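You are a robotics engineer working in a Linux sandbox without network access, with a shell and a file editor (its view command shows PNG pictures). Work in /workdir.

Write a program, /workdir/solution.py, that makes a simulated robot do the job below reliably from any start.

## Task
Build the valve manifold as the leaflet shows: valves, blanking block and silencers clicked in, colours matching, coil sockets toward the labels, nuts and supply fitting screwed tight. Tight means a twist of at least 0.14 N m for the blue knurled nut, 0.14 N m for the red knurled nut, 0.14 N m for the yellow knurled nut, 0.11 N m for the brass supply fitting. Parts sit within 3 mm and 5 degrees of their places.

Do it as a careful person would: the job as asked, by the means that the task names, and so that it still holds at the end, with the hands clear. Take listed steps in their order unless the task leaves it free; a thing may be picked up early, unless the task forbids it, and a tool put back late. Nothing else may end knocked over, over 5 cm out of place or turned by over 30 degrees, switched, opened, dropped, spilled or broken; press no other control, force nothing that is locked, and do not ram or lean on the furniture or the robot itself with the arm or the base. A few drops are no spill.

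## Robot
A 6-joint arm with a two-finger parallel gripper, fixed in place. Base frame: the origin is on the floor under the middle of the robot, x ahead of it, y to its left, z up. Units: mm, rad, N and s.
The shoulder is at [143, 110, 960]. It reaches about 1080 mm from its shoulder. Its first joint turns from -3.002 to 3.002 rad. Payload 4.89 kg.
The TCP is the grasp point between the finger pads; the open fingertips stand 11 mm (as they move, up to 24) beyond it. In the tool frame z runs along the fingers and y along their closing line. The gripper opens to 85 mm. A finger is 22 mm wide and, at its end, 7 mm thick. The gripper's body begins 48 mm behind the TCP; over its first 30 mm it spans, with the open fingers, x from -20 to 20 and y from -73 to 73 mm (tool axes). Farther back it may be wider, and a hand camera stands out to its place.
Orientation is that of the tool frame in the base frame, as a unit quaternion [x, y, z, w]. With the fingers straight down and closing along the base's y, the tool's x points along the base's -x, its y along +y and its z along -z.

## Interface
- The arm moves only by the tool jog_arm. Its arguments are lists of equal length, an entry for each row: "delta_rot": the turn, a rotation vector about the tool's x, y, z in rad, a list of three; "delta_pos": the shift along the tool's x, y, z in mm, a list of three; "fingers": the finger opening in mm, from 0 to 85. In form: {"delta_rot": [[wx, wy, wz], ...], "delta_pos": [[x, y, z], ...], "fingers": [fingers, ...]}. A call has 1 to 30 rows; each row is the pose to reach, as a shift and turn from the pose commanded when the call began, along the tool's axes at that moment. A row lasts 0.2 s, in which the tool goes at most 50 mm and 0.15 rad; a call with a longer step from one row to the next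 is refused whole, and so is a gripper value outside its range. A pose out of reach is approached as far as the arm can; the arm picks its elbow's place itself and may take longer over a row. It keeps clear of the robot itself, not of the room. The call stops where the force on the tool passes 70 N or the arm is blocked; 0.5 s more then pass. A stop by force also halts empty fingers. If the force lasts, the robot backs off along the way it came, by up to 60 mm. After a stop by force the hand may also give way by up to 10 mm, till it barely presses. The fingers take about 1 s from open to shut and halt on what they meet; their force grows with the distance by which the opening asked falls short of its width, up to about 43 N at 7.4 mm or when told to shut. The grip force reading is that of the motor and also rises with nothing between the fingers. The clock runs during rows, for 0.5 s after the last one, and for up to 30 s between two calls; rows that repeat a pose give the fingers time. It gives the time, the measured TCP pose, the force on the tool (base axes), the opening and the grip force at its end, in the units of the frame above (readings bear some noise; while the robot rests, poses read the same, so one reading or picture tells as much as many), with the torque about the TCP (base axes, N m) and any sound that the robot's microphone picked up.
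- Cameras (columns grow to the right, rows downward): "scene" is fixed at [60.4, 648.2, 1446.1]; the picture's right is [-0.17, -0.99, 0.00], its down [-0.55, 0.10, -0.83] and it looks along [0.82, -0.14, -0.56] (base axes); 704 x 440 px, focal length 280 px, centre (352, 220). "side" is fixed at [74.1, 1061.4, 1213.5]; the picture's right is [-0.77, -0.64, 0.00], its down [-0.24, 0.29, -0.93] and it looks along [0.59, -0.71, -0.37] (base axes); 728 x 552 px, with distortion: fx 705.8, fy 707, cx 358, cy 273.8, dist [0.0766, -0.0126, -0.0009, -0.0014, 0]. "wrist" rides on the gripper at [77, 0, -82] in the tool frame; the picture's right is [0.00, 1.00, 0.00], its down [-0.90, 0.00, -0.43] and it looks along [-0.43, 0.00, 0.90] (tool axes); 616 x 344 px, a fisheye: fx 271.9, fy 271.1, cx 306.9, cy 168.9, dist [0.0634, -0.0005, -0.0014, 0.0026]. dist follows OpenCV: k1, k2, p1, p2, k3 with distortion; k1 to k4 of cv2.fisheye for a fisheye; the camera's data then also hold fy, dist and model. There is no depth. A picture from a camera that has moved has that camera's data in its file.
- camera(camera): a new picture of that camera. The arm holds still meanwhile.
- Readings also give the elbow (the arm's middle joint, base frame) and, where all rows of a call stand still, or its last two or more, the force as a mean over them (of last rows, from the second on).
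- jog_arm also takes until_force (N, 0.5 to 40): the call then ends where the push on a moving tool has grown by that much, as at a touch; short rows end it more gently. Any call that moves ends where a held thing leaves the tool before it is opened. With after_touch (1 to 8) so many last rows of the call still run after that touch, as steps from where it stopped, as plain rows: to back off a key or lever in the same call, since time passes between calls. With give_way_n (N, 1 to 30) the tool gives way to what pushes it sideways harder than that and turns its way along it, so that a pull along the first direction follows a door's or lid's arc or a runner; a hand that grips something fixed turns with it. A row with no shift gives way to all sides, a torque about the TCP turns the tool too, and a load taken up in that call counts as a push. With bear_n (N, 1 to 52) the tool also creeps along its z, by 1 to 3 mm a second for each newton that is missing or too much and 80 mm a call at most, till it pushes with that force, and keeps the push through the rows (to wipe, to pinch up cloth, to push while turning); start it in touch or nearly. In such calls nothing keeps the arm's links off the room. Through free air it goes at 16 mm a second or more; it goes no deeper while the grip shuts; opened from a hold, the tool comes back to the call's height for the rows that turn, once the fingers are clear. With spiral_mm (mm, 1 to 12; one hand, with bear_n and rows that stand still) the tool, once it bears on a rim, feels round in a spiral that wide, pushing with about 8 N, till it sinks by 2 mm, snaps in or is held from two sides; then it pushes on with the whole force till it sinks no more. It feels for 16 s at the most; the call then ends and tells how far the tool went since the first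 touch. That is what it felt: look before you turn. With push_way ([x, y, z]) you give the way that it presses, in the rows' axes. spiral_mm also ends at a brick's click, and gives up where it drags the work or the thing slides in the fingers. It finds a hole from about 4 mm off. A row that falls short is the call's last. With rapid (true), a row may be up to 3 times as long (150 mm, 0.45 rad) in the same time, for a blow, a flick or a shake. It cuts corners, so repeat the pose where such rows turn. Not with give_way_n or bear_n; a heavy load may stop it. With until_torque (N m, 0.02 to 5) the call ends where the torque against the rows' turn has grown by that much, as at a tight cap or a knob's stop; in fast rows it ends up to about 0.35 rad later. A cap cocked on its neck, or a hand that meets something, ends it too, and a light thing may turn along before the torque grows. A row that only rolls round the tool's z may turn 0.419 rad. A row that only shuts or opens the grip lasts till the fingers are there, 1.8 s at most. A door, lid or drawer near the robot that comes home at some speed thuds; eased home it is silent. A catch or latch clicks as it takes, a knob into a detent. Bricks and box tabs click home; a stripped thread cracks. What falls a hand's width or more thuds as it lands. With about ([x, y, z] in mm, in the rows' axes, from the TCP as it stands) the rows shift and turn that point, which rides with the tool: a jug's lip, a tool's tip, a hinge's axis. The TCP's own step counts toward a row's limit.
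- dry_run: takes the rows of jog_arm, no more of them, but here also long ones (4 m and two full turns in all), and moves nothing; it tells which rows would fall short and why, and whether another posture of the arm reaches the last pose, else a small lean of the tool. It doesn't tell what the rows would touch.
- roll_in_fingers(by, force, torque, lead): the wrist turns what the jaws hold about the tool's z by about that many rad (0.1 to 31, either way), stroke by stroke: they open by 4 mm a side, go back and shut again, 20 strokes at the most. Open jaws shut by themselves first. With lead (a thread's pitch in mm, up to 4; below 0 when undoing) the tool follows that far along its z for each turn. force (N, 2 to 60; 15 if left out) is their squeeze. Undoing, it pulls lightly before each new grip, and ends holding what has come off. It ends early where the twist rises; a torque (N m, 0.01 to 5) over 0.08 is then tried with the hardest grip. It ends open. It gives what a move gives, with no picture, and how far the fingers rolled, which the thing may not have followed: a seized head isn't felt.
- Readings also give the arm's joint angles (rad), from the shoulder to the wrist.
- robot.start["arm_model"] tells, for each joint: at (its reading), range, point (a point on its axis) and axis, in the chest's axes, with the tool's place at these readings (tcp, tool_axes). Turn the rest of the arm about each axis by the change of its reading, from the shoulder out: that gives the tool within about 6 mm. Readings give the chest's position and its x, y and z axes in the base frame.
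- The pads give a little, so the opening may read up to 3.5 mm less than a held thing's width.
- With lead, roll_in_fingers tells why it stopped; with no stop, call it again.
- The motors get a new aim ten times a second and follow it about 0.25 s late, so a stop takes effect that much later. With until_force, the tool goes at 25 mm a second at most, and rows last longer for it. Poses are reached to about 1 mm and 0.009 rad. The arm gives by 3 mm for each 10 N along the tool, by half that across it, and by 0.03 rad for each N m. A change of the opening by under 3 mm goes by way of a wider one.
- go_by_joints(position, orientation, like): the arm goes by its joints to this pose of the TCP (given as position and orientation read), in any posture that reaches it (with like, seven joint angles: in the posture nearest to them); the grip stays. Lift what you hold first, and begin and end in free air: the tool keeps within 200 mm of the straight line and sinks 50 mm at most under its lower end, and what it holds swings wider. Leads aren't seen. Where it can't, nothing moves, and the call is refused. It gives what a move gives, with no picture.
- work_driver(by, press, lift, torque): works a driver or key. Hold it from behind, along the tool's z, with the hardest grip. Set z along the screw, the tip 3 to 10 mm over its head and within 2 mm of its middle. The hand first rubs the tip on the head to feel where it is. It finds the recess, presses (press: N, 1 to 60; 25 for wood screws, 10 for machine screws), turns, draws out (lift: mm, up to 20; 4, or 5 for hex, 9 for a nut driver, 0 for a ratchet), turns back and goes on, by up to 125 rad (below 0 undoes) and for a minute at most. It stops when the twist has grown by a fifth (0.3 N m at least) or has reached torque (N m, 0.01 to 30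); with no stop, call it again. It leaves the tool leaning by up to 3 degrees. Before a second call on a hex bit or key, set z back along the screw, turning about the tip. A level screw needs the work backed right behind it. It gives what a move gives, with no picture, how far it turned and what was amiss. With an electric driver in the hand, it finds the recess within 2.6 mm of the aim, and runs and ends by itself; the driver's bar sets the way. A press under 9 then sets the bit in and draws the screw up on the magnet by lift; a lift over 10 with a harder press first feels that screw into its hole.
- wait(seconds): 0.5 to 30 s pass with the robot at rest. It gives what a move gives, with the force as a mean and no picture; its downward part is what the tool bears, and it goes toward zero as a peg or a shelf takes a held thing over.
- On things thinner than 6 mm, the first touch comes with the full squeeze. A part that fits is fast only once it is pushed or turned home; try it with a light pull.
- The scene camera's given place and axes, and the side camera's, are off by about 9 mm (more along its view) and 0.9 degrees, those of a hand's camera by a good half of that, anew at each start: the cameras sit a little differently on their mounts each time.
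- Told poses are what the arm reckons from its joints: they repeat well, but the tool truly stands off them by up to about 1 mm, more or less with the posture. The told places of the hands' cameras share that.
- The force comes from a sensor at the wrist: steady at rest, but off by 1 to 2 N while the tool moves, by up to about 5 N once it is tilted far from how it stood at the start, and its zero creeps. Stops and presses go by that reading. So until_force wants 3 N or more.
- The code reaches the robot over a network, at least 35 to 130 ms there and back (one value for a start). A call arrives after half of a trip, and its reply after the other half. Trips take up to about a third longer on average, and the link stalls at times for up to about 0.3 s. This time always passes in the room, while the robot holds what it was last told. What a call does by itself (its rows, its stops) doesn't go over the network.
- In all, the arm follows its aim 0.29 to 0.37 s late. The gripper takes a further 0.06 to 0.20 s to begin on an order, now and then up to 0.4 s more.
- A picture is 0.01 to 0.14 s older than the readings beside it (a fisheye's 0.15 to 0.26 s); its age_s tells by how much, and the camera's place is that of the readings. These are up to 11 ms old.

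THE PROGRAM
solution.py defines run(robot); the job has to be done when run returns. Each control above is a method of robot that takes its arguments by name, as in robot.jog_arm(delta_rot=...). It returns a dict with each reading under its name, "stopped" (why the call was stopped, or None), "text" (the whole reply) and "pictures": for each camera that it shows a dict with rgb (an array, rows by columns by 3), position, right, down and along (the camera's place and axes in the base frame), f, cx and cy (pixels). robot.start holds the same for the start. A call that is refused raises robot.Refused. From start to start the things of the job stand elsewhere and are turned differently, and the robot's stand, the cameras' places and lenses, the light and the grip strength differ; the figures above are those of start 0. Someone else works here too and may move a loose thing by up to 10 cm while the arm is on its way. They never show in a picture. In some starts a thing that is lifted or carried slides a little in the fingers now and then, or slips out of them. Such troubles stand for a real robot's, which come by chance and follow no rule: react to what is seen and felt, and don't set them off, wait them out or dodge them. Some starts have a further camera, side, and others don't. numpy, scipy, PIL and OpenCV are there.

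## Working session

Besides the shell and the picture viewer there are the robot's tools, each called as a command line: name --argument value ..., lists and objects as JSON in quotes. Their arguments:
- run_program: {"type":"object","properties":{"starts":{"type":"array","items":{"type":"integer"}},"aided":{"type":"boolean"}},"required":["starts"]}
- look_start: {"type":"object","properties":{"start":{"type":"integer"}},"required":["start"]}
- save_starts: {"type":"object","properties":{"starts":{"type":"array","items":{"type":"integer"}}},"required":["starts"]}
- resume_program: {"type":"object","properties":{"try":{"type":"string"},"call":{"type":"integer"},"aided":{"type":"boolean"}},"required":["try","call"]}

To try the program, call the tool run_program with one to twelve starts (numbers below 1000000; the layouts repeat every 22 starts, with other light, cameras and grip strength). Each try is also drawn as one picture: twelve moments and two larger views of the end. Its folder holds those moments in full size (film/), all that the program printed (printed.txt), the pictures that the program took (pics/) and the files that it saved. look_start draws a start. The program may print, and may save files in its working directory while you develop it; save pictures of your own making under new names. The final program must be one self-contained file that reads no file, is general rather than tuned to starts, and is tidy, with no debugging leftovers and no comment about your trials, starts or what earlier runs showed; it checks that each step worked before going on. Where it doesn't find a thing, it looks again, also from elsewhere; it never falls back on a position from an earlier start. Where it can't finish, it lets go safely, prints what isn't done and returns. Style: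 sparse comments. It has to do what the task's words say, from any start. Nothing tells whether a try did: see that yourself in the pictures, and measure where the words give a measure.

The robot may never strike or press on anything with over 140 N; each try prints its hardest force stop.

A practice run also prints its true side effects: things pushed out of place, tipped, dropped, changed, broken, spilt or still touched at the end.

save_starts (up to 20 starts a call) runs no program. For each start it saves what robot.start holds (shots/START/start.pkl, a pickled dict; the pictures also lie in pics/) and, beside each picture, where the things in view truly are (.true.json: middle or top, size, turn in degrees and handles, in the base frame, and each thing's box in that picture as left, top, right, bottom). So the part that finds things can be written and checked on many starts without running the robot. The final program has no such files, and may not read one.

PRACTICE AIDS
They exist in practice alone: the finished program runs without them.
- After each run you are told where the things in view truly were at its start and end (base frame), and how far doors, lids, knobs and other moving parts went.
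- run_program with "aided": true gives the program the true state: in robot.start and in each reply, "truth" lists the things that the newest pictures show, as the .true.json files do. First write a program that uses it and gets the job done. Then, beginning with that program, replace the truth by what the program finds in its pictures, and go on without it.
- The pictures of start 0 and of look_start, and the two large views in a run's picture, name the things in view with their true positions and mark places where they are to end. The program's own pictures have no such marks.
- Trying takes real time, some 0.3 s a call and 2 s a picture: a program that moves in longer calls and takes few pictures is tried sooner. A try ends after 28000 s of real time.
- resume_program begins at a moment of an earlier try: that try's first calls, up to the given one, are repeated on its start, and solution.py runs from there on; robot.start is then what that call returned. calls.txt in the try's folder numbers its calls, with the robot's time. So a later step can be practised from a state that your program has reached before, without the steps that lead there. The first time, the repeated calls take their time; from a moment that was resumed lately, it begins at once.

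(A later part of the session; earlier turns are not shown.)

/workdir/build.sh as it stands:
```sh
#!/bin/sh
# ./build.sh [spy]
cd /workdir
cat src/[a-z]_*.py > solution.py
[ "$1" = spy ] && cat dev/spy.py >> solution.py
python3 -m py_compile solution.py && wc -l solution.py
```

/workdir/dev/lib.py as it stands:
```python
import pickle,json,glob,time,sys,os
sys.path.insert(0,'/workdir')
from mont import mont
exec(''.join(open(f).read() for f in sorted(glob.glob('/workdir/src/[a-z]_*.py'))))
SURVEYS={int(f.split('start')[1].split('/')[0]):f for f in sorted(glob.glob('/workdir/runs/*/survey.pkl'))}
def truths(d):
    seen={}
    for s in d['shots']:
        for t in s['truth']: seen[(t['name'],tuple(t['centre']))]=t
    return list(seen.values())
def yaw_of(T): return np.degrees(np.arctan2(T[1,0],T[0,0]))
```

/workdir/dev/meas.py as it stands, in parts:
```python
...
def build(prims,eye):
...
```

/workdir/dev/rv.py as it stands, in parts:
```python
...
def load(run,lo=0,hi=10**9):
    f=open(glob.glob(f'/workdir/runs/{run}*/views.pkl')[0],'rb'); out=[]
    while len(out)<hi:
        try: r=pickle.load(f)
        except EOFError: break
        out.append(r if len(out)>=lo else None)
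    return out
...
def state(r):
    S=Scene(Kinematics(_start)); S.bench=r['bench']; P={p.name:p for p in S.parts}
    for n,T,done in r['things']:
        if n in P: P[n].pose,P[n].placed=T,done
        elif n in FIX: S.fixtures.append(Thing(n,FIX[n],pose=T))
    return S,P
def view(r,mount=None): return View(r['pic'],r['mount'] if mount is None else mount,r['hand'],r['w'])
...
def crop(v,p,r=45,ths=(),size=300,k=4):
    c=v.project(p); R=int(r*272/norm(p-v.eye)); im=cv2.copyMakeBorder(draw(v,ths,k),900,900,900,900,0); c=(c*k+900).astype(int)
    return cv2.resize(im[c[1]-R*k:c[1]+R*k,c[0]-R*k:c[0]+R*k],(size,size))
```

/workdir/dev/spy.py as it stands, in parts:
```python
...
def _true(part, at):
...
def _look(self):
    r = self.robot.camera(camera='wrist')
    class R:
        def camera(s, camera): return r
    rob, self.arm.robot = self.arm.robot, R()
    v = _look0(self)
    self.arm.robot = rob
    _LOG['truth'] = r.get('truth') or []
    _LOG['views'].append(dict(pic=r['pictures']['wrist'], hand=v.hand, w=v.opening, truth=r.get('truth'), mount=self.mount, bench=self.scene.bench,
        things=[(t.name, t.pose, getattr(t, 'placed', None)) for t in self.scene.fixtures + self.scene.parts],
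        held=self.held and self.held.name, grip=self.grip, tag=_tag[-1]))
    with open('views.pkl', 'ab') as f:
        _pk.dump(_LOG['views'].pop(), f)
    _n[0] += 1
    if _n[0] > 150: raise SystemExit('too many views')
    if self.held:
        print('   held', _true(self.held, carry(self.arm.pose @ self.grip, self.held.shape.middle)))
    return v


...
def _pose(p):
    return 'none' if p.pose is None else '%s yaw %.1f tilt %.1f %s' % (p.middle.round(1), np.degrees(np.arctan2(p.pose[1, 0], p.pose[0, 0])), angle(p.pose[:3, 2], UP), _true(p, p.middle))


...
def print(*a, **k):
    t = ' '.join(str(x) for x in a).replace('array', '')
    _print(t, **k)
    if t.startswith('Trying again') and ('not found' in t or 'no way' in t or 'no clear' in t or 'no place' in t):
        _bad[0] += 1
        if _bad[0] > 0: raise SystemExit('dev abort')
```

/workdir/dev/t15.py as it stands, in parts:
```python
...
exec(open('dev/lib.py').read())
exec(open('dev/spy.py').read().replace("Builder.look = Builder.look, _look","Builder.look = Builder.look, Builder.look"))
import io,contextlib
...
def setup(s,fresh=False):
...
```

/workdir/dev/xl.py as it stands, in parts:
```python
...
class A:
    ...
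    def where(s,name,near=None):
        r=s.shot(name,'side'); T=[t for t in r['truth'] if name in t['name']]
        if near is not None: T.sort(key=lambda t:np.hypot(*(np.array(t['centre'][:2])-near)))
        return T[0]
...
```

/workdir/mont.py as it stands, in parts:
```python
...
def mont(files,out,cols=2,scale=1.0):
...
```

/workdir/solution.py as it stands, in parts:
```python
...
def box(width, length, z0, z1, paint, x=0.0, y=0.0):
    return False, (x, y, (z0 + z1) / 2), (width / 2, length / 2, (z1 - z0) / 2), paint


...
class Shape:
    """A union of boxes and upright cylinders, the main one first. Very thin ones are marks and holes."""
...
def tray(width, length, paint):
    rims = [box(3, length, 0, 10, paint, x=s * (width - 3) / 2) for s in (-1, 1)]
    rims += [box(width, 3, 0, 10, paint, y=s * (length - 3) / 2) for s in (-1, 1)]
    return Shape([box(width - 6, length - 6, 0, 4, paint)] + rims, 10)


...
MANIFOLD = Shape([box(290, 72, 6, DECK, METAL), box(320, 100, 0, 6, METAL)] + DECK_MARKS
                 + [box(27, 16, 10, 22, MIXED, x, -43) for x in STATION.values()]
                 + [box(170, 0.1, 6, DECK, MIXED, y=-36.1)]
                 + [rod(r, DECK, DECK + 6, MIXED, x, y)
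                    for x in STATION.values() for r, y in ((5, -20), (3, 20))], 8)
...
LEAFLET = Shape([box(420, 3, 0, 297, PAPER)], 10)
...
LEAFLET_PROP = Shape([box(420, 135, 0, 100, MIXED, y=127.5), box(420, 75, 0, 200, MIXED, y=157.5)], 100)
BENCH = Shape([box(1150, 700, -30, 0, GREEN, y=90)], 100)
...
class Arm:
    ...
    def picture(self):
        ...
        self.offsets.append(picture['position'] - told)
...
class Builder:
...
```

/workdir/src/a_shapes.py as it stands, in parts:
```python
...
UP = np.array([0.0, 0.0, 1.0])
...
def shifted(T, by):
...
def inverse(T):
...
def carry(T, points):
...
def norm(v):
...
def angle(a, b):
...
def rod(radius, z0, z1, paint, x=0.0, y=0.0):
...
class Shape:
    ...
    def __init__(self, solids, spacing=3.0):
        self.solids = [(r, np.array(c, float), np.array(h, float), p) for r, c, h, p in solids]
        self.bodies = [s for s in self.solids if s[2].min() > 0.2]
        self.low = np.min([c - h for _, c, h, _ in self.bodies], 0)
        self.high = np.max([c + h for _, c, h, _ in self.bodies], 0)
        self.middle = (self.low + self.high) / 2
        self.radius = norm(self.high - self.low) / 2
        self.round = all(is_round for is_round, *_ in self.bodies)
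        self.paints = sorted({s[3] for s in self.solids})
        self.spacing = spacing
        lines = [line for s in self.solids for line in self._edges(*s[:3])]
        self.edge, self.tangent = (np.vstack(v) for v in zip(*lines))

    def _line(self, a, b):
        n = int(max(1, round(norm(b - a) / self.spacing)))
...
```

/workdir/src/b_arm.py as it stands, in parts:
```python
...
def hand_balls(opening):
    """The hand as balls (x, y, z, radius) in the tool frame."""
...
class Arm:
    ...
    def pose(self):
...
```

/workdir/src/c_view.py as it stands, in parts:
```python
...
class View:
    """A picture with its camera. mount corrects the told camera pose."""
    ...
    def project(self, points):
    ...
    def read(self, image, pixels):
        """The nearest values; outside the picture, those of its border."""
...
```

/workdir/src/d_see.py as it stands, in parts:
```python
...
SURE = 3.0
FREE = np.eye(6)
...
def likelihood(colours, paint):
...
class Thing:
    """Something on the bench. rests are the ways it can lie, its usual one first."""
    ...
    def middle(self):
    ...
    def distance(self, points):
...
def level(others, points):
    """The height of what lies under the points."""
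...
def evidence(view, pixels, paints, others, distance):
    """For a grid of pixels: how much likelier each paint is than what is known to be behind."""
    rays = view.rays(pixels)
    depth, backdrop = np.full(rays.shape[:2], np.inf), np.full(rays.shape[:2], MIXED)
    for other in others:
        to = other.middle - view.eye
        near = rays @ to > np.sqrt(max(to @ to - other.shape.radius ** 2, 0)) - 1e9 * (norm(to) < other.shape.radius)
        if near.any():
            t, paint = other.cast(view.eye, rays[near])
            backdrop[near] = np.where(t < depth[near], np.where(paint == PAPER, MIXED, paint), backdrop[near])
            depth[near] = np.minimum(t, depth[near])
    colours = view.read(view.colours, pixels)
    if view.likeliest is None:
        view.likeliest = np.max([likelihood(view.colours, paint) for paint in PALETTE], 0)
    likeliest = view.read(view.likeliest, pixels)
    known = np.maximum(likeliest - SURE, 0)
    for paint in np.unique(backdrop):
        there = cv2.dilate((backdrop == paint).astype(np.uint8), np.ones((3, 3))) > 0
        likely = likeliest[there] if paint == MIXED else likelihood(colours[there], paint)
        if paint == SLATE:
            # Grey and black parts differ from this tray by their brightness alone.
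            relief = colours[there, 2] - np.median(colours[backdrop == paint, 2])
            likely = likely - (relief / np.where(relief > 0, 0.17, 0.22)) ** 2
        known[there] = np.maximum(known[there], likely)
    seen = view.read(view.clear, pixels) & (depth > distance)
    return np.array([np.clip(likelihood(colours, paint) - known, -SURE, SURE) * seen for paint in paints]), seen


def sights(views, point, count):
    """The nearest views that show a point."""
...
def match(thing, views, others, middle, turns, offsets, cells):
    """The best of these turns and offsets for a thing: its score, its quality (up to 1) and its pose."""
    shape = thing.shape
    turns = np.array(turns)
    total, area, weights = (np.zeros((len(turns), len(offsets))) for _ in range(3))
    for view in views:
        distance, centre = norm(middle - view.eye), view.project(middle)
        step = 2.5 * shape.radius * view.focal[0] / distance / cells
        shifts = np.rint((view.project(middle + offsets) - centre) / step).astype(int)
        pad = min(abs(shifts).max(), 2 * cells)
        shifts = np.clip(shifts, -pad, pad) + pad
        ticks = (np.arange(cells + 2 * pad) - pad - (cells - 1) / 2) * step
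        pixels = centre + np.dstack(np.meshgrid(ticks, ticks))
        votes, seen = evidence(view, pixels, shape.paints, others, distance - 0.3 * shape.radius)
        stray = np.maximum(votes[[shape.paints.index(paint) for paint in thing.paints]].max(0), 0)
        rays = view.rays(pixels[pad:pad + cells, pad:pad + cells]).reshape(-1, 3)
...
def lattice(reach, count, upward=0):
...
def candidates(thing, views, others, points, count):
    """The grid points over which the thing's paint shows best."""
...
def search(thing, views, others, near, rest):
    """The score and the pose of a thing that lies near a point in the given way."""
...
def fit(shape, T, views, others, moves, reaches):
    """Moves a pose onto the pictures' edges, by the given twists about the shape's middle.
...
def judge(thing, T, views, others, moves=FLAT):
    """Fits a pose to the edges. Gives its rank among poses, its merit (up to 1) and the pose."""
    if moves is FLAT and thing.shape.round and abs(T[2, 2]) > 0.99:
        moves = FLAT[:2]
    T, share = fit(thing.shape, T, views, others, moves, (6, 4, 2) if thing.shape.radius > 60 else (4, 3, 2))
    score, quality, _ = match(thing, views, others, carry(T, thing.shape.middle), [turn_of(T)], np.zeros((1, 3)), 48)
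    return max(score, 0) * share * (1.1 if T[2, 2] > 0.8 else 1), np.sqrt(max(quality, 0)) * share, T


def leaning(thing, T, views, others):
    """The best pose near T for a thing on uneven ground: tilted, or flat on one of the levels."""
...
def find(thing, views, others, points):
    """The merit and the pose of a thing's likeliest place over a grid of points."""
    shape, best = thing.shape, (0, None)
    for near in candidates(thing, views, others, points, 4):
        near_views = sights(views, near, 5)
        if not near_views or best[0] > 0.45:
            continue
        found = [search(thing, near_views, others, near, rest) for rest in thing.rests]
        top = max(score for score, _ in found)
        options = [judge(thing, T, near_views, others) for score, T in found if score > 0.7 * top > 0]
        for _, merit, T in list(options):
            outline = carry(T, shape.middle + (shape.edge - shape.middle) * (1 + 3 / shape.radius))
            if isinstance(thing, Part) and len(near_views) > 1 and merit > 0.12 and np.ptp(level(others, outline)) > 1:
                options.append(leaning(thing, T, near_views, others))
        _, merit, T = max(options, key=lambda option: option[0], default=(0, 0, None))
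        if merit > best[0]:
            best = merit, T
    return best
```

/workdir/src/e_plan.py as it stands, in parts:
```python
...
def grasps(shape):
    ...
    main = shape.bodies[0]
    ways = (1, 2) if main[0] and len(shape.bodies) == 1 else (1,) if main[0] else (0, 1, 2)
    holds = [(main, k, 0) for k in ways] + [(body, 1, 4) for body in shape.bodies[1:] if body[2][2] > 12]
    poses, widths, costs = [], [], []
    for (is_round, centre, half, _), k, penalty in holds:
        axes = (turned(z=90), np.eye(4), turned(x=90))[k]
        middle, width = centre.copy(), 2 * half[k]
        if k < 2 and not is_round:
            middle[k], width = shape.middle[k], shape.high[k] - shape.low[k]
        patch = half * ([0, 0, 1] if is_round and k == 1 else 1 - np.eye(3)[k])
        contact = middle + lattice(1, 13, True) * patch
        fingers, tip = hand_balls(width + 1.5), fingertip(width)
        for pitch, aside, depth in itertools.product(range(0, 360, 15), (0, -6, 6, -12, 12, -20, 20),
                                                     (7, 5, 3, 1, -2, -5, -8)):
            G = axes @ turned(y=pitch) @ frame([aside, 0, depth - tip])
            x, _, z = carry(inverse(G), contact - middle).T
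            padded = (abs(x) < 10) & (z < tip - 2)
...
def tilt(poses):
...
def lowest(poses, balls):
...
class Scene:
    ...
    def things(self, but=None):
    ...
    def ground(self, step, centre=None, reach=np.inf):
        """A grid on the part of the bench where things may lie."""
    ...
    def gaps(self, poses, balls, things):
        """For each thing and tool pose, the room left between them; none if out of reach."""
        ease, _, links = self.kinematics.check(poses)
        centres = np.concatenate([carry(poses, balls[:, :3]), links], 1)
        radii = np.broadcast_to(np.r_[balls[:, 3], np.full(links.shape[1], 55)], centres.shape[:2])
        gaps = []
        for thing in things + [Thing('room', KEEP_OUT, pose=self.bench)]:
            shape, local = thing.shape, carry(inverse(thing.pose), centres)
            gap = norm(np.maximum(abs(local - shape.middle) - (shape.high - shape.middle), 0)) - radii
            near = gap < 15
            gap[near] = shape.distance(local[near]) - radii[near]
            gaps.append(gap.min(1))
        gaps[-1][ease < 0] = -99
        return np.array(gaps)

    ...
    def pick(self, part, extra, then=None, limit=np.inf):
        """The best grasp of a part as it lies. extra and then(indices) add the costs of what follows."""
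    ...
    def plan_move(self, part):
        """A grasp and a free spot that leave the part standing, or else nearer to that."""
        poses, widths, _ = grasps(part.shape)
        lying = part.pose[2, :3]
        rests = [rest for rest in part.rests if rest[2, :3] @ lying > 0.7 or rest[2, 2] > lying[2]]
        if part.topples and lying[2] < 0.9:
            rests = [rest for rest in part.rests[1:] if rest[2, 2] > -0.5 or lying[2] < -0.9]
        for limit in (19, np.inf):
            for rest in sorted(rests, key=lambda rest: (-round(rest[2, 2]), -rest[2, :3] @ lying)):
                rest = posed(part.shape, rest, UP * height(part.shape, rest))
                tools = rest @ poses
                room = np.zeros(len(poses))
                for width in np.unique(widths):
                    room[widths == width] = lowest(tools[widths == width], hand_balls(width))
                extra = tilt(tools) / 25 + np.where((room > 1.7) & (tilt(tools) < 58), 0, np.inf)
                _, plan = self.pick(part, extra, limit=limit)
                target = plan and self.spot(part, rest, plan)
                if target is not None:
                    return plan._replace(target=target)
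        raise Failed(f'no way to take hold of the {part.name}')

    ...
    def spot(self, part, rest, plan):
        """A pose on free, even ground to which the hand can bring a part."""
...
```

View /workdir/v/a.png

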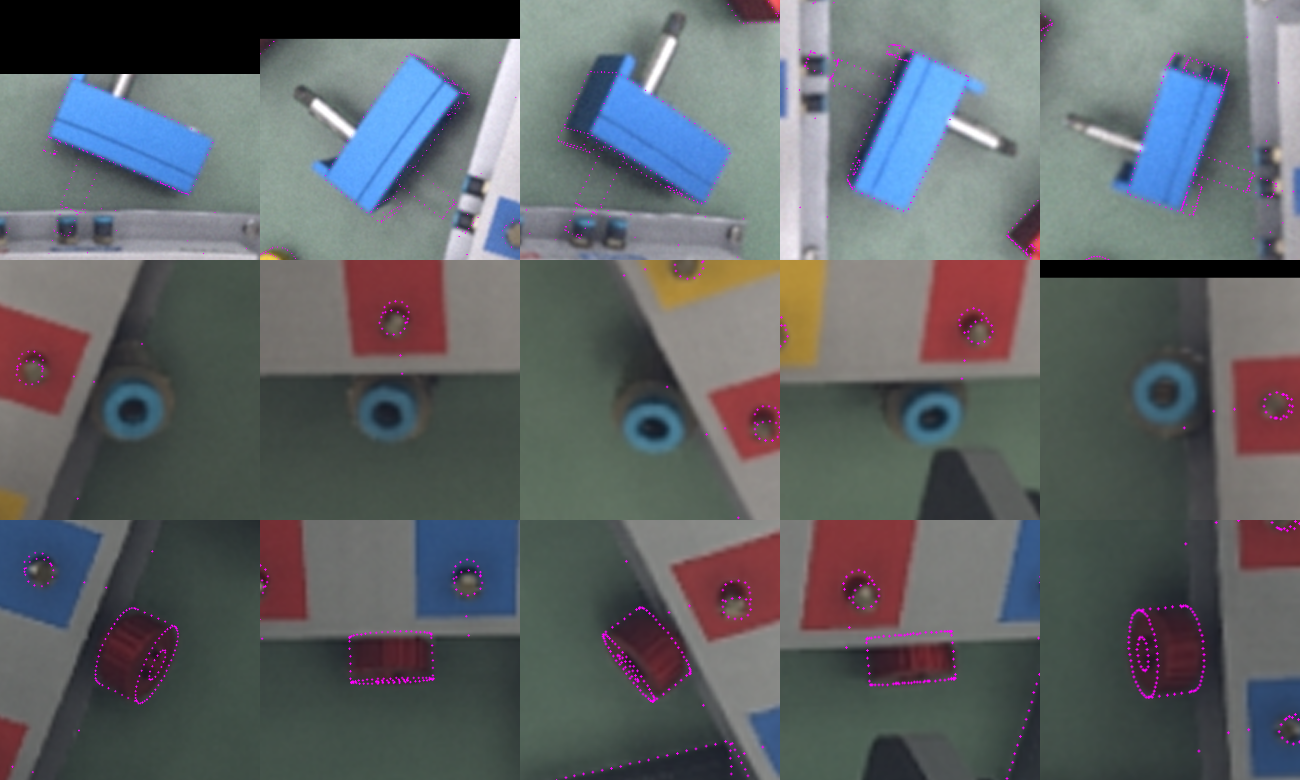

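```bash
cd /workdir && python3 - <<'EOF'
p='src/a_shapes.py'; s=open(p).read()
s=s.replace('''        self.middle = (self.low + self.high) / 2
        self.radius = norm(self.high - self.low) / 2
''','''        self.middle = self.bodies[0][1]
''')
s=s.replace('''        self.edge, self.tangent = (np.vstack(v) for v in zip(*lines))
''','''        self.edge, self.tangent = (np.vstack(v) for v in zip(*lines))
        self.radius = norm(self.edge - self.middle).max() + spacing / 2
''')
open(p,'w').write(s)
p='src/e_plan.py'; s=open(p).read()
s=s.replace("middle[k], width = shape.middle[k], shape.high[k] - shape.low[k]","middle[k], width = (shape.high + shape.low)[k] / 2, (shape.high - shape.low)[k]")
s=s.replace("gap = norm(np.maximum(abs(local - shape.middle) - (shape.high - shape.middle), 0)) - radii","gap = norm(local - np.clip(local, shape.low, shape.high)) - radii")
s=s.replace('''                room = np.zeros(len(poses))
                for width in np.unique(widths):
                    room[widths == width] = lowest(tools[widths == width], hand_balls(width))
                extra = tilt(tools) / 25 + np.where((room > 1.7) & (tilt(tools) < 58), 0, np.inf)
                _, plan = self.pick(part, extra, limit=limit)
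                target = plan and self.spot(part, rest, plan)
''','''                aloft = np.zeros(len(poses))
                for width in np.unique(widths):
                    aloft[widths == width] = np.maximum(2 - lowest(tools[widths == width], hand_balls(width)), 0)
                gentle = (aloft < (0.1 if part.topples else 6)) & (tilt(tools) < 58)
                i, plan = self.pick(part, tilt(tools) / 25 + np.where(gentle, aloft, np.inf), limit=limit)
                target = plan and self.spot(part, shifted(rest, UP * aloft[i]), plan)
''')
open(p,'w').write(s)
p='src/d_see.py'; s=open(p).read()
s=s.replace('''    return np.array([np.clip(likelihood(colours, paint) - known, -SURE, SURE) * seen for paint in paints]), seen
''','''    # Brass mirrors what is around it, so no colour speaks much against it.
    votes = [np.clip(likelihood(colours, paint) - known, -0.4 if paint == BRASS else -SURE, SURE) for paint in paints]
    return np.array(votes) * seen, seen
''')
s=s.replace("step = 2.5 * shape.radius","step = 2.4 * shape.radius")
open(p,'w').write(s)
p='dev/spy.py'; s=open(p).read()
s=s.replace("_true(p, p.middle))","_true(p, carry(p.pose, (p.shape.low + p.shape.high) / 2)))").replace("self.held.shape.middle)))","(self.held.shape.low + self.held.shape.high) / 2)))")
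open(p,'w').write(s)
EOF
export OMP_NUM_THREADS=1 OPENBLAS_NUM_THREADS=1; (python3 dev/t15.py -f 0 1 3 4 6 10 11 > /tmp/a.txt 2>&1 & python3 dev/t15.py -f 13 15 16 18 19 20 > /tmp/b.txt 2>&1; wait); cat /tmp/a.txt /tmp/b.txt | grep -v "^missing \[\]" | cut -c1-110
```

```text
== 0
blue valve [773.2 331.6 756. ] yaw -49.6 tilt 5.2 TRUE-est [-0.9 -0.8  0.1] yaw -49.0 tilt 6
   move ('tilt 5', ([-0., -0., 32.]), 24.0, 38.0, ([855., -80., 740.]), 'tilt 0', []) cpu 0.8
red valve [637.1 763.3 753. ] yaw -14.8 tilt 0.0 TRUE-est [-0.1 -1.3  0. ] yaw -15.0 tilt 0
   move ('tilt 15', ([-0., -5., 33.]), 24.0, 38.0, ([855., -80., 740.]), 'tilt 15', []) cpu 0.1
== 1
blanking block [718.2 687.9 753. ] yaw -106.3 tilt 0.0 TRUE-est [0.8 0.1 0. ] yaw -106.0 tilt 0
   move ('tilt 15', ([ 4.,  0., 25.]), 64.0, 78.0, ([604., 440., 740.]), 'tilt 15', []) cpu 0.1
== 3
yellow valve [768.6 259.6 756.5] yaw -132.3 tilt 5.7 TRUE-est [ 0.5  0.5 -0.4] yaw -132.0 tilt 6
   move ('tilt 6', ([-0., -0., 32.]), 24.0, 38.0, ([555., 370., 740.]), 'tilt 0', []) cpu 0.8
== 4
coil for the blue valve [963.5 248.2 754. ] yaw -20.2 tilt 0.0 TRUE-est [ 1.2  0.5 -0. ] yaw -20.0 tilt 0
   move ('tilt 15', ([-0., -5., 32.]), 24.0, 38.0, ([684., 340., 740.]), 'tilt 15', []) cpu 0.1
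== 6
blue valve [876.  546.9 753. ] yaw -165.8 tilt 0.0 TRUE-est [0.  0.1 0. ] yaw -166.0 tilt 0
   move ('tilt 15', ([13.,  0., 37.]), 64.0, 78.0, ([656., 310., 740.]), 'tilt 15', []) cpu 0.2
red valve [811.5 725.9 753. ] yaw -90.3 tilt 0.0 TRUE-est [-0.5  1.1  0. ] yaw -90.0 tilt 0
   move ('tilt 45', ([10.,  2., 52.]), 9.6, 23.6, ([656., 310., 740.]), 'tilt 45', []) cpu 0.1
yellow valve [878.9 462.8 753. ] yaw 151.2 tilt 0.0 TRUE-est [-0.9  0.2  0. ] yaw 151.0 tilt 0
   move ('tilt 15', ([ 0.,  6., 35.]), 24.0, 38.0, ([656., 310., 740.]), 'tilt 15', []) cpu 0.1
coil for the blue valve [729.4 143.1 756.6] yaw 98.5 tilt 12.8 TRUE-est [-1.2  0.1  0.3] yaw 99.0 tilt 11
   move ('tilt 13', ([-0., -0., 33.]), 24.0, 38.0, ([656., 290., 740.]), 'tilt 0', []) cpu 0.1
coil for the red valve [805.5 117.5 757.9] yaw -3.4 tilt 21.0 TRUE-est [-1.3  0.1  0.9] yaw -3.0 tilt 20
   move ('tilt 21', ([-0., -0., 33.]), 24.0, 38.0, ([656., 290., 740.]), 'tilt 0', []) cpu 0.1
== 10
blue valve [662.8 426.2 752. ] yaw 157.5 tilt 90.0 TRUE-est [-1.2  0.5  0. ] yaw 157.0 tilt 90
   move ('tilt 45', ([-18.,   0.,  23.]), 64.0, 78.0, ([586., -80., 740.]), 'tilt 45', []) cpu 0.8
yellow valve [668.7 774.3 753. ] yaw -34.8 tilt 0.0 TRUE-est [-0.7  0.7 -0. ] yaw -35.0 tilt 0
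   move ('tilt 15', ([ -0., -12.,  33.]), 24.0, 38.0, ([606., 460., 740.]), 'tilt 15', []) cpu 0.1
== 11
red valve [ 590.1 -576.1  752. ] yaw -62.1 tilt 90.0 TRUE-est [-0.  -1.1 -0. ] yaw -59.0 tilt 90
   move ('tilt 0', ([-13.,   0.,  13.]), 64.0, 78.0, ([ 300., -572.,  752.]), 'tilt 0', []) cpu 1.0
   move ('tilt 45', ([-14.,   0.,  27.]), 64.0, 78.0, ([ 294., -561.,  740.]), 'tilt 45', []) cpu 0.1
coil for the red valve [ 196.  -979.1  754.1] yaw -75.3 tilt 0.0 TRUE-est [-0.1 -0.6 -0.1] yaw -76.0 tilt 0
   move ('tilt 30', ([-10.,  -5.,  31.]), 40.0, 54.0, ([ 294., -561.,  740.]), 'tilt 30', []) cpu 0.1
coil for the yellow valve [ 156.3 -927.   754.1] yaw -127.7 tilt 0.0 TRUE-est [-0.4 -1.1 -0.1] yaw -128.0 tilt
   move ('tilt 15', ([-0., -5., 32.]), 24.0, 38.0, ([ 294., -561.,  740.]), 'tilt 15', []) cpu 0.1
red nut [ 319.  -668.   751.2] yaw -137.0 tilt 4.8 TRUE-est [ 0.  -1.   0.8] yaw -83.0 tilt 0
   move ('tilt 5', ([-0., -6., 27.]), 22.0, 36.0, ([ 294., -561.,  740.]), 'tilt 0', []) cpu 0.9
== 13
yellow valve [763.9 140.7 756.4] yaw -6.6 tilt 72.2 TRUE-est [22.6 -5.9 11.7] yaw 168.0 tilt 16
   move ('tilt 27', ([18.,  0., 23.]), 64.0, 78.0, ([555., 181., 740.]), 'tilt 45', []) cpu 0.9
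coil for the blue valve [763.7 216.8 756.6] yaw -118.0 tilt 17.0 TRUE-est [ 0.7 -1.2  0.4] yaw -118.0 tilt 17
   move ('tilt 17', ([-0., -0., 35.]), 24.0, 38.0, ([555., 221., 740.]), 'tilt 0', []) cpu 0.6
coil for the yellow valve [886.3 -46.6 754. ] yaw -114.0 tilt 0.0 TRUE-est [ 0.2 -1.4 -0. ] yaw -114.0 tilt 0
   move ('tilt 0', ([ 6., -5., 32.]), 40.0, 54.0, ([555., 161., 740.]), 'tilt 0', []) cpu 0.1
== 15
rear silencer [776.3 317.1 748. ] yaw 81.6 tilt 90.0 TRUE-est [-0.9 -1.3 -0. ] yaw -105.0 tilt 91
   move ('tilt 0', ([ 0., 21., 29.]), 15.0, 29.0, ([571., 456., 748.]), 'tilt 0', []) cpu 0.1
== 16
red valve [910.4 230.2 756.7] yaw -28.1 tilt 7.2 TRUE-est [ 1.2  0.1 -0.5] yaw -28.0 tilt 9
   move ('tilt 9', ([ 8.,  0., 31.]), 64.0, 78.0, ([704., 311., 740.]), 'tilt 15', []) cpu 1.1
coil for the blue valve [ 986.3 -201.5  754. ] yaw 116.3 tilt 0.0 TRUE-est [ 1.2  0.3 -0. ] yaw 116.0 tilt 0
   move ('tilt 15', ([ 0.,  5., 32.]), 24.0, 38.0, ([704., 111., 740.]), 'tilt 15', []) cpu 0.1
== 18
supply fitting [ 731.3 -213.8  751. ] yaw 73.8 tilt 90.0 TRUE-est [ 0.2 -0.7  0. ] yaw 70.0 tilt 90
   move ('tilt 0', ([ 0., 21., 16.]), 22.0, 36.0, ([731.,  55., 751.]), 'tilt 0', []) cpu 0.1
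red valve [1056.4  -77.7  753. ] yaw -119.2 tilt 0.0 TRUE-est [-0.4 -1.3  0. ] yaw -119.0 tilt 0
   move ('tilt 45', ([-5., -6., 57.]), 9.6, 23.6, ([703.,  90., 740.]), 'tilt 45', []) cpu 0.9
== 19
red valve [1021.7   -9.3  753. ] yaw -94.0 tilt 0.0 TRUE-est [-1.7  1.3  0. ] yaw -94.0 tilt 0
   move ('tilt 15', ([-0., -5., 33.]), 24.0, 38.0, ([ 655., -103.,  740.]), 'tilt 15', []) cpu 0.1
red nut [ 770.1 -291.7  749.9] yaw 43.7 tilt 48.7 TRUE-est [-0.1  0.7  0.1] yaw 160.0 tilt 47
   move ('tilt 12', ([ 3., 10., 25.]), 22.0, 36.0, ([ 655., -132.,  742.]), 'tilt 45', []) cpu 0.9
== 20
```

```bash
cd /workdir && export OMP_NUM_THREADS=1 OPENBLAS_NUM_THREADS=1; cat > dev/t19.py <<'EOF'
exec(open('dev/rv.py').read())
__name__='x'
exec(open('dev/t15.py').read())
out=[]
for s,name,at in ((13,'yellow valve',[764,141,756]),):
    B,S,d=setup(s); p=[q for q in S.parts if q.name==name][0]; at=np.array(at,float)
    V=[View(x['pic'],B.mount,hand=x['hand']) for x in d['shots']]; oth=S.things(p)
    print(s,carry(inverse(S.bench),at)); near=sights(V,at,5)
    out+=[crop(v,at,60,S.things(),260) for v in near]
    C=candidates(p,V,oth,S.ground(5),4); print(C)
    for c in C[:1]:
      for rest in p.rests:
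        nv=sights(V,c,5)
        sc,T=search(p,nv,oth,c,rest); r,m,T=judge(p,T,nv,oth); print(rest[2,:3],'%.3f %.3f %.2f'%(sc,r,m),carry(T,p.shape.middle),yaw_of(T))
        r,m,T=leaning(p,T,nv,oth); print('     lean %.3f %.2f'%(r,m),carry(T,p.shape.middle),yaw_of(T),angle(T[:3,2],UP))
mont(out,'v/a.png',5)
EOF
python3 dev/t19.py
```

```text
13 [95.18 68.95 16.  ]
[[ 770.05  141.18  740.  ]
 [1000.04  146.42  740.  ]
 [ 999.89  296.42  740.  ]
 [ 999.98  211.42  740.  ]]
[0. 0. 1.] 0.125 0.051 0.25 [769.41 139.88 753.  ] 169.0927159173566
     lean 0.093 0.41 [764.55 141.03 755.14] 168.40988867286177 14.867497156246152
[0. 1. 0.] 0.047 0.008 0.07 [756.69 150.96 772.05] -149.72430285688046
     lean 0.028 0.17 [762.56 138.8  761.15] -173.48414786695807 138.8798013477037
[-0. -1.  0.] 0.023 0.004 0.05 [756.41 154.27 772.  ] 13.544748455327051
     lean 0.025 0.14 [763.11 142.1  762.82] 11.203564502065776 58.87850785367604
[-1.  0.  0.] 0.129 0.037 0.19 [767.17 140.44 752.  ] 171.14590124541738
     lean 0.047 0.25 [763.81 141.14 756.48] 173.57307293539378 83.41045644619615
[1. 0. 0.] 0.132 0.043 0.22 [766.33 140.35 752.  ] -11.921662926080007
     lean 0.055 0.28 [763.94 140.65 756.44] -6.6160833186403245 72.15026381807876
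[ 0.  0. -1.] 0.060 0.010 0.07 [752.64 143.4  791.  ] 176.953087823682
     lean 0.051 0.29 [761.31 142.01 769.92] 168.78402488841832 144.23047591245972
```

View /workdir/v/a.png

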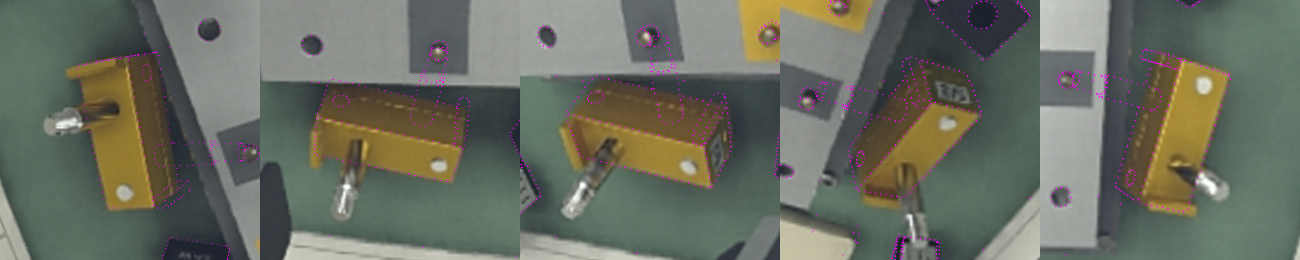

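```bash
cd /workdir && python3 - <<'EOF'
p='src/d_see.py'; s=open(p).read()
old=s[s.index("        for _, merit, T in list(options):"):s.index("        _, merit, T = max(options, key=lambda option: option[0], default")]
new='''        under = [level(others, carry(T, shape.edge + side)) for *_, T in options for side in lattice(6, 2)]
        if isinstance(thing, Part) and len(near_views) > 1 and options and np.ptp(under) > 1:
            options += [leaning(thing, T, near_views, others) for _, merit, T in options if merit > 0.1]
'''
s=s.replace(old,new)
s=s.replace('''    return max(score, 0) * share * (1.1 if T[2, 2] > 0.8 else 1), np.sqrt(max(quality, 0)) * share, T
''','''    sunk = min(other.distance(carry(T, thing.shape.edge)).min() for other in others) < -5
    odds = (1.1 if T[2, 2] > 0.8 else 1) * (0.6 if sunk else 1)
    return max(score, 0) * share * odds, np.sqrt(max(quality, 0)) * share, T
''')
s=s.replace("carry(T, shape.edge + side))","carry(T, shape.edge) + side)")
open(p,'w').write(s)
p='dev/spy.py'; s=open(p).read()
s=s.replace("held=self.held and self.held.name,","done=[p.done for p in self.scene.parts], offset=self.arm.offset, held=self.held and self.held.name,")
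s+='''

RESUME = None
if RESUME:
    def _restore(self):
        f = open('/workdir/runs/%s/views.pkl' % RESUME[0], 'rb')
        for _ in range(RESUME[1] + 1):
            r = _pk.load(f)
        fix = {'bench': BENCH, 'manifold': MANIFOLD, 'cream tray': tray(190, 150, CREAM), 'black tray': tray(170, 210, SLATE),
               'white block': Shape([box(160, 40, 0, 18, WHITE)], 6), 'leaflet': LEAFLET, 'its prop': LEAFLET_PROP}
        S = self.scene; P = {p.name: p for p in S.parts}
        self.mount, S.bench = r['mount'], r['bench']
        for n, T, placed in r['things']:
            if n in P: P[n].pose, P[n].placed, P[n].done = T, placed, placed
            else: S.fixtures.append(Thing(n, fix[n], pose=T))
        self.arm.picture()
        if r['held']:
            self.held, self.grip, self.arm.holds, self.arm.opening = P[r['held']], r['grip'], self.arm.width, 0
    Builder.get_bearings = _restore
    _install = Builder.install
    Builder.install = lambda self, part: part.done or _install(self, part)
'''
open(p,'w').write(s)
open('resume.sh','w').write('''#!/bin/sh
# ./resume.sh RUNDIR VIEW : build with spy restoring the state of that view; prints the call number
cd /workdir; ./build.sh spy
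sed -i "s/^RESUME = None/RESUME = ('$1', $2)/" solution.py
grep camera runs/$1/calls.txt | sed -n "$(($2+1))p"
''')
EOF
chmod +x resume.sh
export OMP_NUM_THREADS=1 OPENBLAS_NUM_THREADS=1; (python3 dev/t15.py -f 0 1 3 4 6 10 11 > /tmp/a.txt 2>&1 & python3 dev/t15.py -f 13 15 16 18 19 20 > /tmp/b.txt 2>&1; wait); cat /tmp/a.txt /tmp/b.txt | grep -v "move\|tilt 0$" | cut -c1-110; ./resume.sh 015_start17 41
```

```text
== 0
missing [] cpu 20.5
blue valve [773.2 331.6 756. ] yaw -49.6 tilt 5.2 TRUE-est [-0.9 -0.8  0.1] yaw -49.0 tilt 6
== 1
missing [] cpu 19.0
== 3
missing [] cpu 22.5
yellow valve [768.6 259.6 756.5] yaw -132.3 tilt 5.7 TRUE-est [ 0.5  0.5 -0.4] yaw -132.0 tilt 6
== 4
missing [] cpu 21.6
== 6
missing [] cpu 22.9
coil for the blue valve [729.4 143.1 756.6] yaw 98.5 tilt 12.8 TRUE-est [-1.2  0.1  0.3] yaw 99.0 tilt 11
coil for the red valve [805.5 117.5 757.9] yaw -3.4 tilt 21.0 TRUE-est [-1.3  0.1  0.9] yaw -3.0 tilt 20
== 10
missing [] cpu 21.1
blue valve [662.8 426.2 752. ] yaw -34.5 tilt 90.0 TRUE-est [-1.2  0.5 -0. ] yaw 157.0 tilt 90
== 11
missing [] cpu 19.7
red valve [ 590.1 -576.1  752. ] yaw -62.1 tilt 90.0 TRUE-est [-0.  -1.1 -0. ] yaw -59.0 tilt 90
== 13
missing [] cpu 23.9
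yellow valve [764.6 141.  755.1] yaw 168.4 tilt 14.9 TRUE-est [-0.3 -1.2  0.5] yaw 168.0 tilt 16
coil for the blue valve [763.7 216.8 756.6] yaw -118.0 tilt 17.0 TRUE-est [ 0.7 -1.2  0.4] yaw -118.0 tilt 17
== 15
missing [] cpu 19.7
rear silencer [776.3 317.1 748. ] yaw 81.6 tilt 90.0 TRUE-est [-0.9 -1.3 -0. ] yaw -105.0 tilt 91
== 16
missing [] cpu 21.0
red valve [910.4 230.2 756.7] yaw -28.1 tilt 7.2 TRUE-est [ 1.2  0.1 -0.5] yaw -28.0 tilt 9
== 18
missing [] cpu 23.4
supply fitting [ 731.3 -213.7  751. ] yaw 73.9 tilt 90.0 TRUE-est [ 0.2 -0.7 -0. ] yaw 70.0 tilt 90
== 19
missing [] cpu 19.5
red nut [ 770.1 -291.7  749.9] yaw 43.7 tilt 48.7 TRUE-est [-0.1  0.7  0.1] yaw 160.0 tilt 47
== 20
missing [] cpu 19.5
1643 solution.py
148 437.2 s camera
```

```bash
cd /workdir && ./resume.sh 015_start17 42
```

```text
1643 solution.py
150 441.5 s camera
```

resume_program --try "015_start17" --call 150 --aided true

```text
start 17: the program crashed; ended at 1068 s after 282 calls; force stops 0; side effects: none; picture: runs/017_start17/film.png
truly, at the start (base frame, mm): black solenoid coil middle [620.0, -211.0, 754.0], turned -86.0 degrees; black solenoid coil middle [444.0, 164.0, 754.0], turned 79.0 degrees; black solenoid coil middle [650.0, 1.0, 758.0], turned 35.0 degrees; blue air valve middle [511.0, 329.0, 772.0], turned -76.0 degrees; blue knurled nut middle [482.0, 246.0, 746.0], turned 86.0 degrees; red air valve middle [451.0, 494.0, 772.0], turned -75.0 degrees; red knurled nut middle [433.0, -2.0, 746.0], turned -84.0 degrees; yellow air valve middle [442.0, 393.0, 772.0], turned -102.0 degrees; yellow knurled nut middle [447.0, -95.0, 746.0], turned 70.0 degrees; grey blanking block middle [610.0, 549.0, 753.0], turned 111.0 degrees; bronze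 silencer middle [848.0, -181.0, 761.0], turned -85.0 degrees; bronze silencer middle [451.0, 84.0, 761.0], turned -154.0 degrees; brass supply fitting middle [771.0, 50.0, 754.0], turned -134.0 degrees; white fitting block middle [505.0, -5.0, 749.0], turned -90.0 degrees; leaflet middle [840.0, 350.0, 873.0], turned -86.0 degrees; cream coil tray middle [640.0, -55.0, 745.0], turned -90.0 degrees
truly, at the end (base frame, mm): black solenoid coil middle [620.0, -211.0, 754.0], turned -86.0 degrees; black solenoid coil middle [444.0, 164.0, 754.0], turned 79.0 degrees; black solenoid coil middle [650.0, 1.0, 758.0], turned 35.0 degrees; blue air valve middle [645.0, 307.0, 808.0], turned -90.0 degrees; blue knurled nut middle [482.0, 246.0, 746.0], turned 86.0 degrees; red air valve middle [645.0, 259.0, 808.0], turned -90.0 degrees; red knurled nut middle [433.0, -2.0, 746.0], turned -84.0 degrees; yellow air valve middle [645.0, 211.0, 808.0], turned -90.0 degrees; yellow knurled nut middle [447.0, -95.0, 746.0], turned 70.0 degrees; grey blanking block middle [645.0, 163.0, 785.0], turned -90.0 degrees; bronze silencer middle [848.0, -181.0, 761.0], turned -85.0 degrees; bronze silencer middle [665.0, 113.0, 785.0], turned -154.0 degrees; brass supply fitting middle [645.0, 359.0, 783.0], turned -116.0 degrees; cream coil tray middle [640.0, -55.0, 745.0], turned -90.0 degrees; white fitting block middle [505.0, -5.0, 749.0], turned -90.0 degrees; leaflet middle [840.0, 350.0, 873.0], turned -86.0 degrees
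[v2 t449] blanking block: [609.6 550.4 753. ] yaw 111.1 tilt 0.0 TRUE-est [ 0.4 -1.4  0. ] yaw 111.0 tilt 0 cpu 0.8
   fit ('tilt 0', ([ -0., -12.,  30.]), 24.0, 38.0, ([644., 164., 776.]), 'tilt 0', []) cpu 0.9
   hover 0.43 0.3
   took [609.7 550.2 753. ] yaw 110.8 tilt 0.0 TRUE-est [ 0.3 -1.2  0. ] yaw 111.0 tilt 0 23.9
   held TRUE-est [ 0.9 -1.2  0.2] yaw -90.0 tilt 0
   slide [0.09 0.53 0.63]
   deck [-0.05  0.17  0.  ] 0.81
   press 5 [ 0.2  0.1 -0.1] ['snap'] True
   sits blanking block 0.0 [0.63 0.1 ] [ 0.  0. -0.]
[v7 t497] rear silencer: [450.8  84.7 769.5] yaw 0.0 tilt 0.0 TRUE-est [ 0.2 -0.7  0. ] yaw -154.0 tilt 0 cpu 0.4
   fit ('tilt 0', ([-0.,  0., 48.]), 15.0, 29.0, ([664., 114., 764.]), 'tilt 0', []) cpu 0.3
   hover 0.49 0.1
   took [450.8  84.7 769.5] yaw 0.0 tilt 0.0 TRUE-est [ 0.2 -0.7  0. ] yaw -154.0 tilt 0 14.8
   held TRUE-est [ 0.8 -1.2 -0.1] yaw -154.0 tilt 1
   slide [-0.84  5.13  0.5 ]
   deck [-0.16  0.23  0.  ] 0.84
   press 5 [ 0.5 -0.1  0.5] ['snap'] True
   sits rear silencer 0.0 [0.59 0.7 ] [ 0.   0.  -3.7]
   sits rear silencer 0.0 [0.61 0.69] [ 0.1  0.1 -3.7]
   sits rear silencer 0.0 [0.62 0.66] [ 0.   0.1 -3.8]
Trying again: the rear silencer is not home.
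too many views
```

```bash
cd /workdir; cat > dev/t18.py <<'EOF'
exec(open('dev/rv.py').read())
L=load('017',0,60)
print([(i,r['tag'][:4]) for i,r in enumerate(L)])
S,P=state(L[8]); p=P['rear silencer']
out=[crop(view(L[i]),p.middle-5*UP,32,[p]) for i in (5,6,7)]
V=[view(L[i]) for i in (5,6,7)]
print(fit(p.shape,p.pose,V,[],FREE[:3],(4,3,2))[0][:3,3]-p.pose[:3,3])
p.pose=S.bench@p.seat
out+=[crop(view(L[i]),p.middle-5*UP,32,[p]) for i in (9,10,11)]
mont(out,'v/a.png',3,1.3)
EOF
python3 dev/t18.py
```

```text
[(0, 'insp'), (1, 'insp'), (2, 'take'), (3, 'inse'), (4, 'fini'), (5, 'insp'), (6, 'insp'), (7, 'take'), (8, 'inse'), (9, 'fini'), (10, 'fini'), (11, 'fini'), (12, 'insp'), (13, 'insp'), (14, 'insp'), (15, 'insp'), (16, 'insp'), (17, 'insp'), (18, 'insp'), (19, 'insp'), (20, 'insp'), (21, 'insp'), (22, 'insp'), (23, 'insp'), (24, 'insp'), (25, 'insp'), (26, 'insp'), (27, 'insp'), (28, 'insp'), (29, 'insp'), (30, 'insp'), (31, 'insp'), (32, 'insp'), (33, 'insp'), (34, 'insp'), (35, 'insp'), (36, 'insp'), (37, 'insp'), (38, 'insp'), (39, 'insp'), (40, 'insp'), (41, 'insp'), (42, 'insp'), (43, 'insp'), (44, 'insp'), (45, 'insp'), (46, 'insp'), (47, 'insp'), (48, 'insp'), (49, 'insp'), (50, 'insp'), (51, 'insp'), (52, 'insp'), (53, 'insp'), (54, 'insp'), (55, 'insp'), (56, 'insp'), (57, 'insp'), (58, 'insp'), (59, 'insp')]
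[-0.01  0.    0.05]
```

View /workdir/v/a.png

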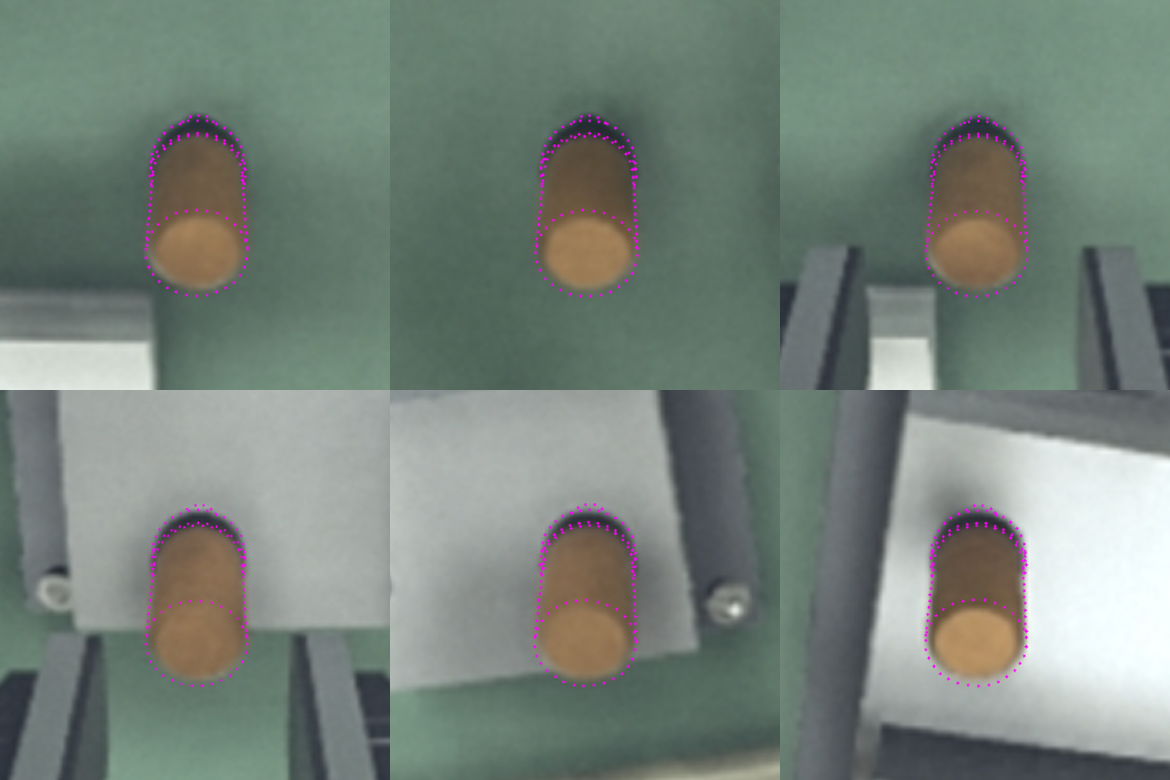

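```bash
cd /workdir && cat > dev/t18.py <<'EOF'
exec(open('dev/rv.py').read())
L=load('017',0,13)
S,P=state(L[8]); p=P['rear silencer']; p0=p.pose
V0=[view(L[i]) for i in (5,6,7)]; V=[view(L[i]) for i in (9,10,11)]; seat=S.bench@p.seat
for name,so in (('old',[rod(7.5, 17, 42, BRONZE), rod(8, 12, 17, BLACK), rod(3.5, 0, 12, BLACK)]),
   ('a',[rod(7.5, 17, 40.5, BRONZE), rod(8, 12, 17, BLACK), rod(3.5, 0, 12, BLACK), rod(6.5,40.5,42,BRONZE)]),
   ('b',[rod(7.3, 17, 40.5, BRONZE), rod(7.5, 12, 17, BLACK), rod(3.5, 0, 12, BLACK), rod(6.5,40.5,42,BRONZE)]),
   ('c',[rod(7.4, 17, 39, BRONZE), rod(7.5, 12, 17, BLACK), rod(3.5, 0, 12, BLACK), rod(6.5,39,42,BRONZE)]),
   ('d',[rod(7.2, 17, 41.5, BRONZE), rod(7.5, 12, 17, BLACK), rod(3.5, 0, 12, BLACK)]),
   ):
    sh=Shape(so,2)
    for T0,vs in ((p0,V0),(seat,V)):
      for re in ((4,3,2),(2,2)):
        T,s=fit(sh,T0,vs,S.things(p),FREE[:3],re); print(name,re,T[:3,3]-T0[:3,3],round(s,2),end=' | ')
    print()
out=[]
for v in V0[:1]+V[2:]:
    c=v.project(p0[:3,3]+20*UP if v is V0[0] else seat[:3,3]+26*UP).astype(int)
    out.append(cv2.resize(v.rgb[c[1]-36:c[1]+36,c[0]-24:c[0]+24,::-1],None,fx=9,fy=9,interpolation=cv2.INTER_CUBIC))
d=pickle.load(open(SURVEYS[15],'rb')); cal=pickle.load(open('dev/cal.pkl','rb'))[15]
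v=sights([View(x['pic'],cal[0],hand=x['hand']) for x in d['shots']],np.array([768,318,748.]),1)[0]; c=v.project(np.array([768,318,748.])).astype(int)
out.append(cv2.resize(v.rgb[c[1]-36:c[1]+36,c[0]-30:c[0]+30,::-1],None,fx=9,fy=9,interpolation=cv2.INTER_CUBIC))
mont(out,'v/a.png',3,.8)
EOF
python3 dev/t18.py
```

```text
old (4, 3, 2) [-0.01  0.    0.05] 0.54 | old (2, 2) [-0.01  0.02  0.08] 0.53 | old (4, 3, 2) [ 0.04  0.08 -3.77] 0.62 | old (2, 2) [0.08 0.02 0.74] 0.59 | 
a (4, 3, 2) [ 0.06 -0.02  0.16] 0.57 | a (2, 2) [ 0.03 -0.    0.2 ] 0.57 | a (4, 3, 2) [0.04 0.1  0.4 ] 0.56 | a (2, 2) [0.05 0.09 0.44] 0.57 | 
b (4, 3, 2) [ 0.05  0.01 -0.04] 0.54 | b (2, 2) [ 0.05  0.01 -0.03] 0.53 | b (4, 3, 2) [-0.04  0.06  0.2 ] 0.57 | b (2, 2) [-0.03  0.06  0.18] 0.57 | 
c (4, 3, 2) [ 0.02  0.04 -0.04] 0.51 | c (2, 2) [ 0.01  0.03 -0.05] 0.5 | c (4, 3, 2) [-0.04  0.09  0.2 ] 0.55 | c (2, 2) [-0.03  0.1   0.21] 0.55 | 
d (4, 3, 2) [ 0.05 -0.   -0.77] 0.55 | d (2, 2) [ 0.04 -0.02 -0.77] 0.54 | d (4, 3, 2) [ 0.04 -0.01 -0.32] 0.61 | d (2, 2) [ 0.03 -0.02 -0.32] 0.61 | 
```

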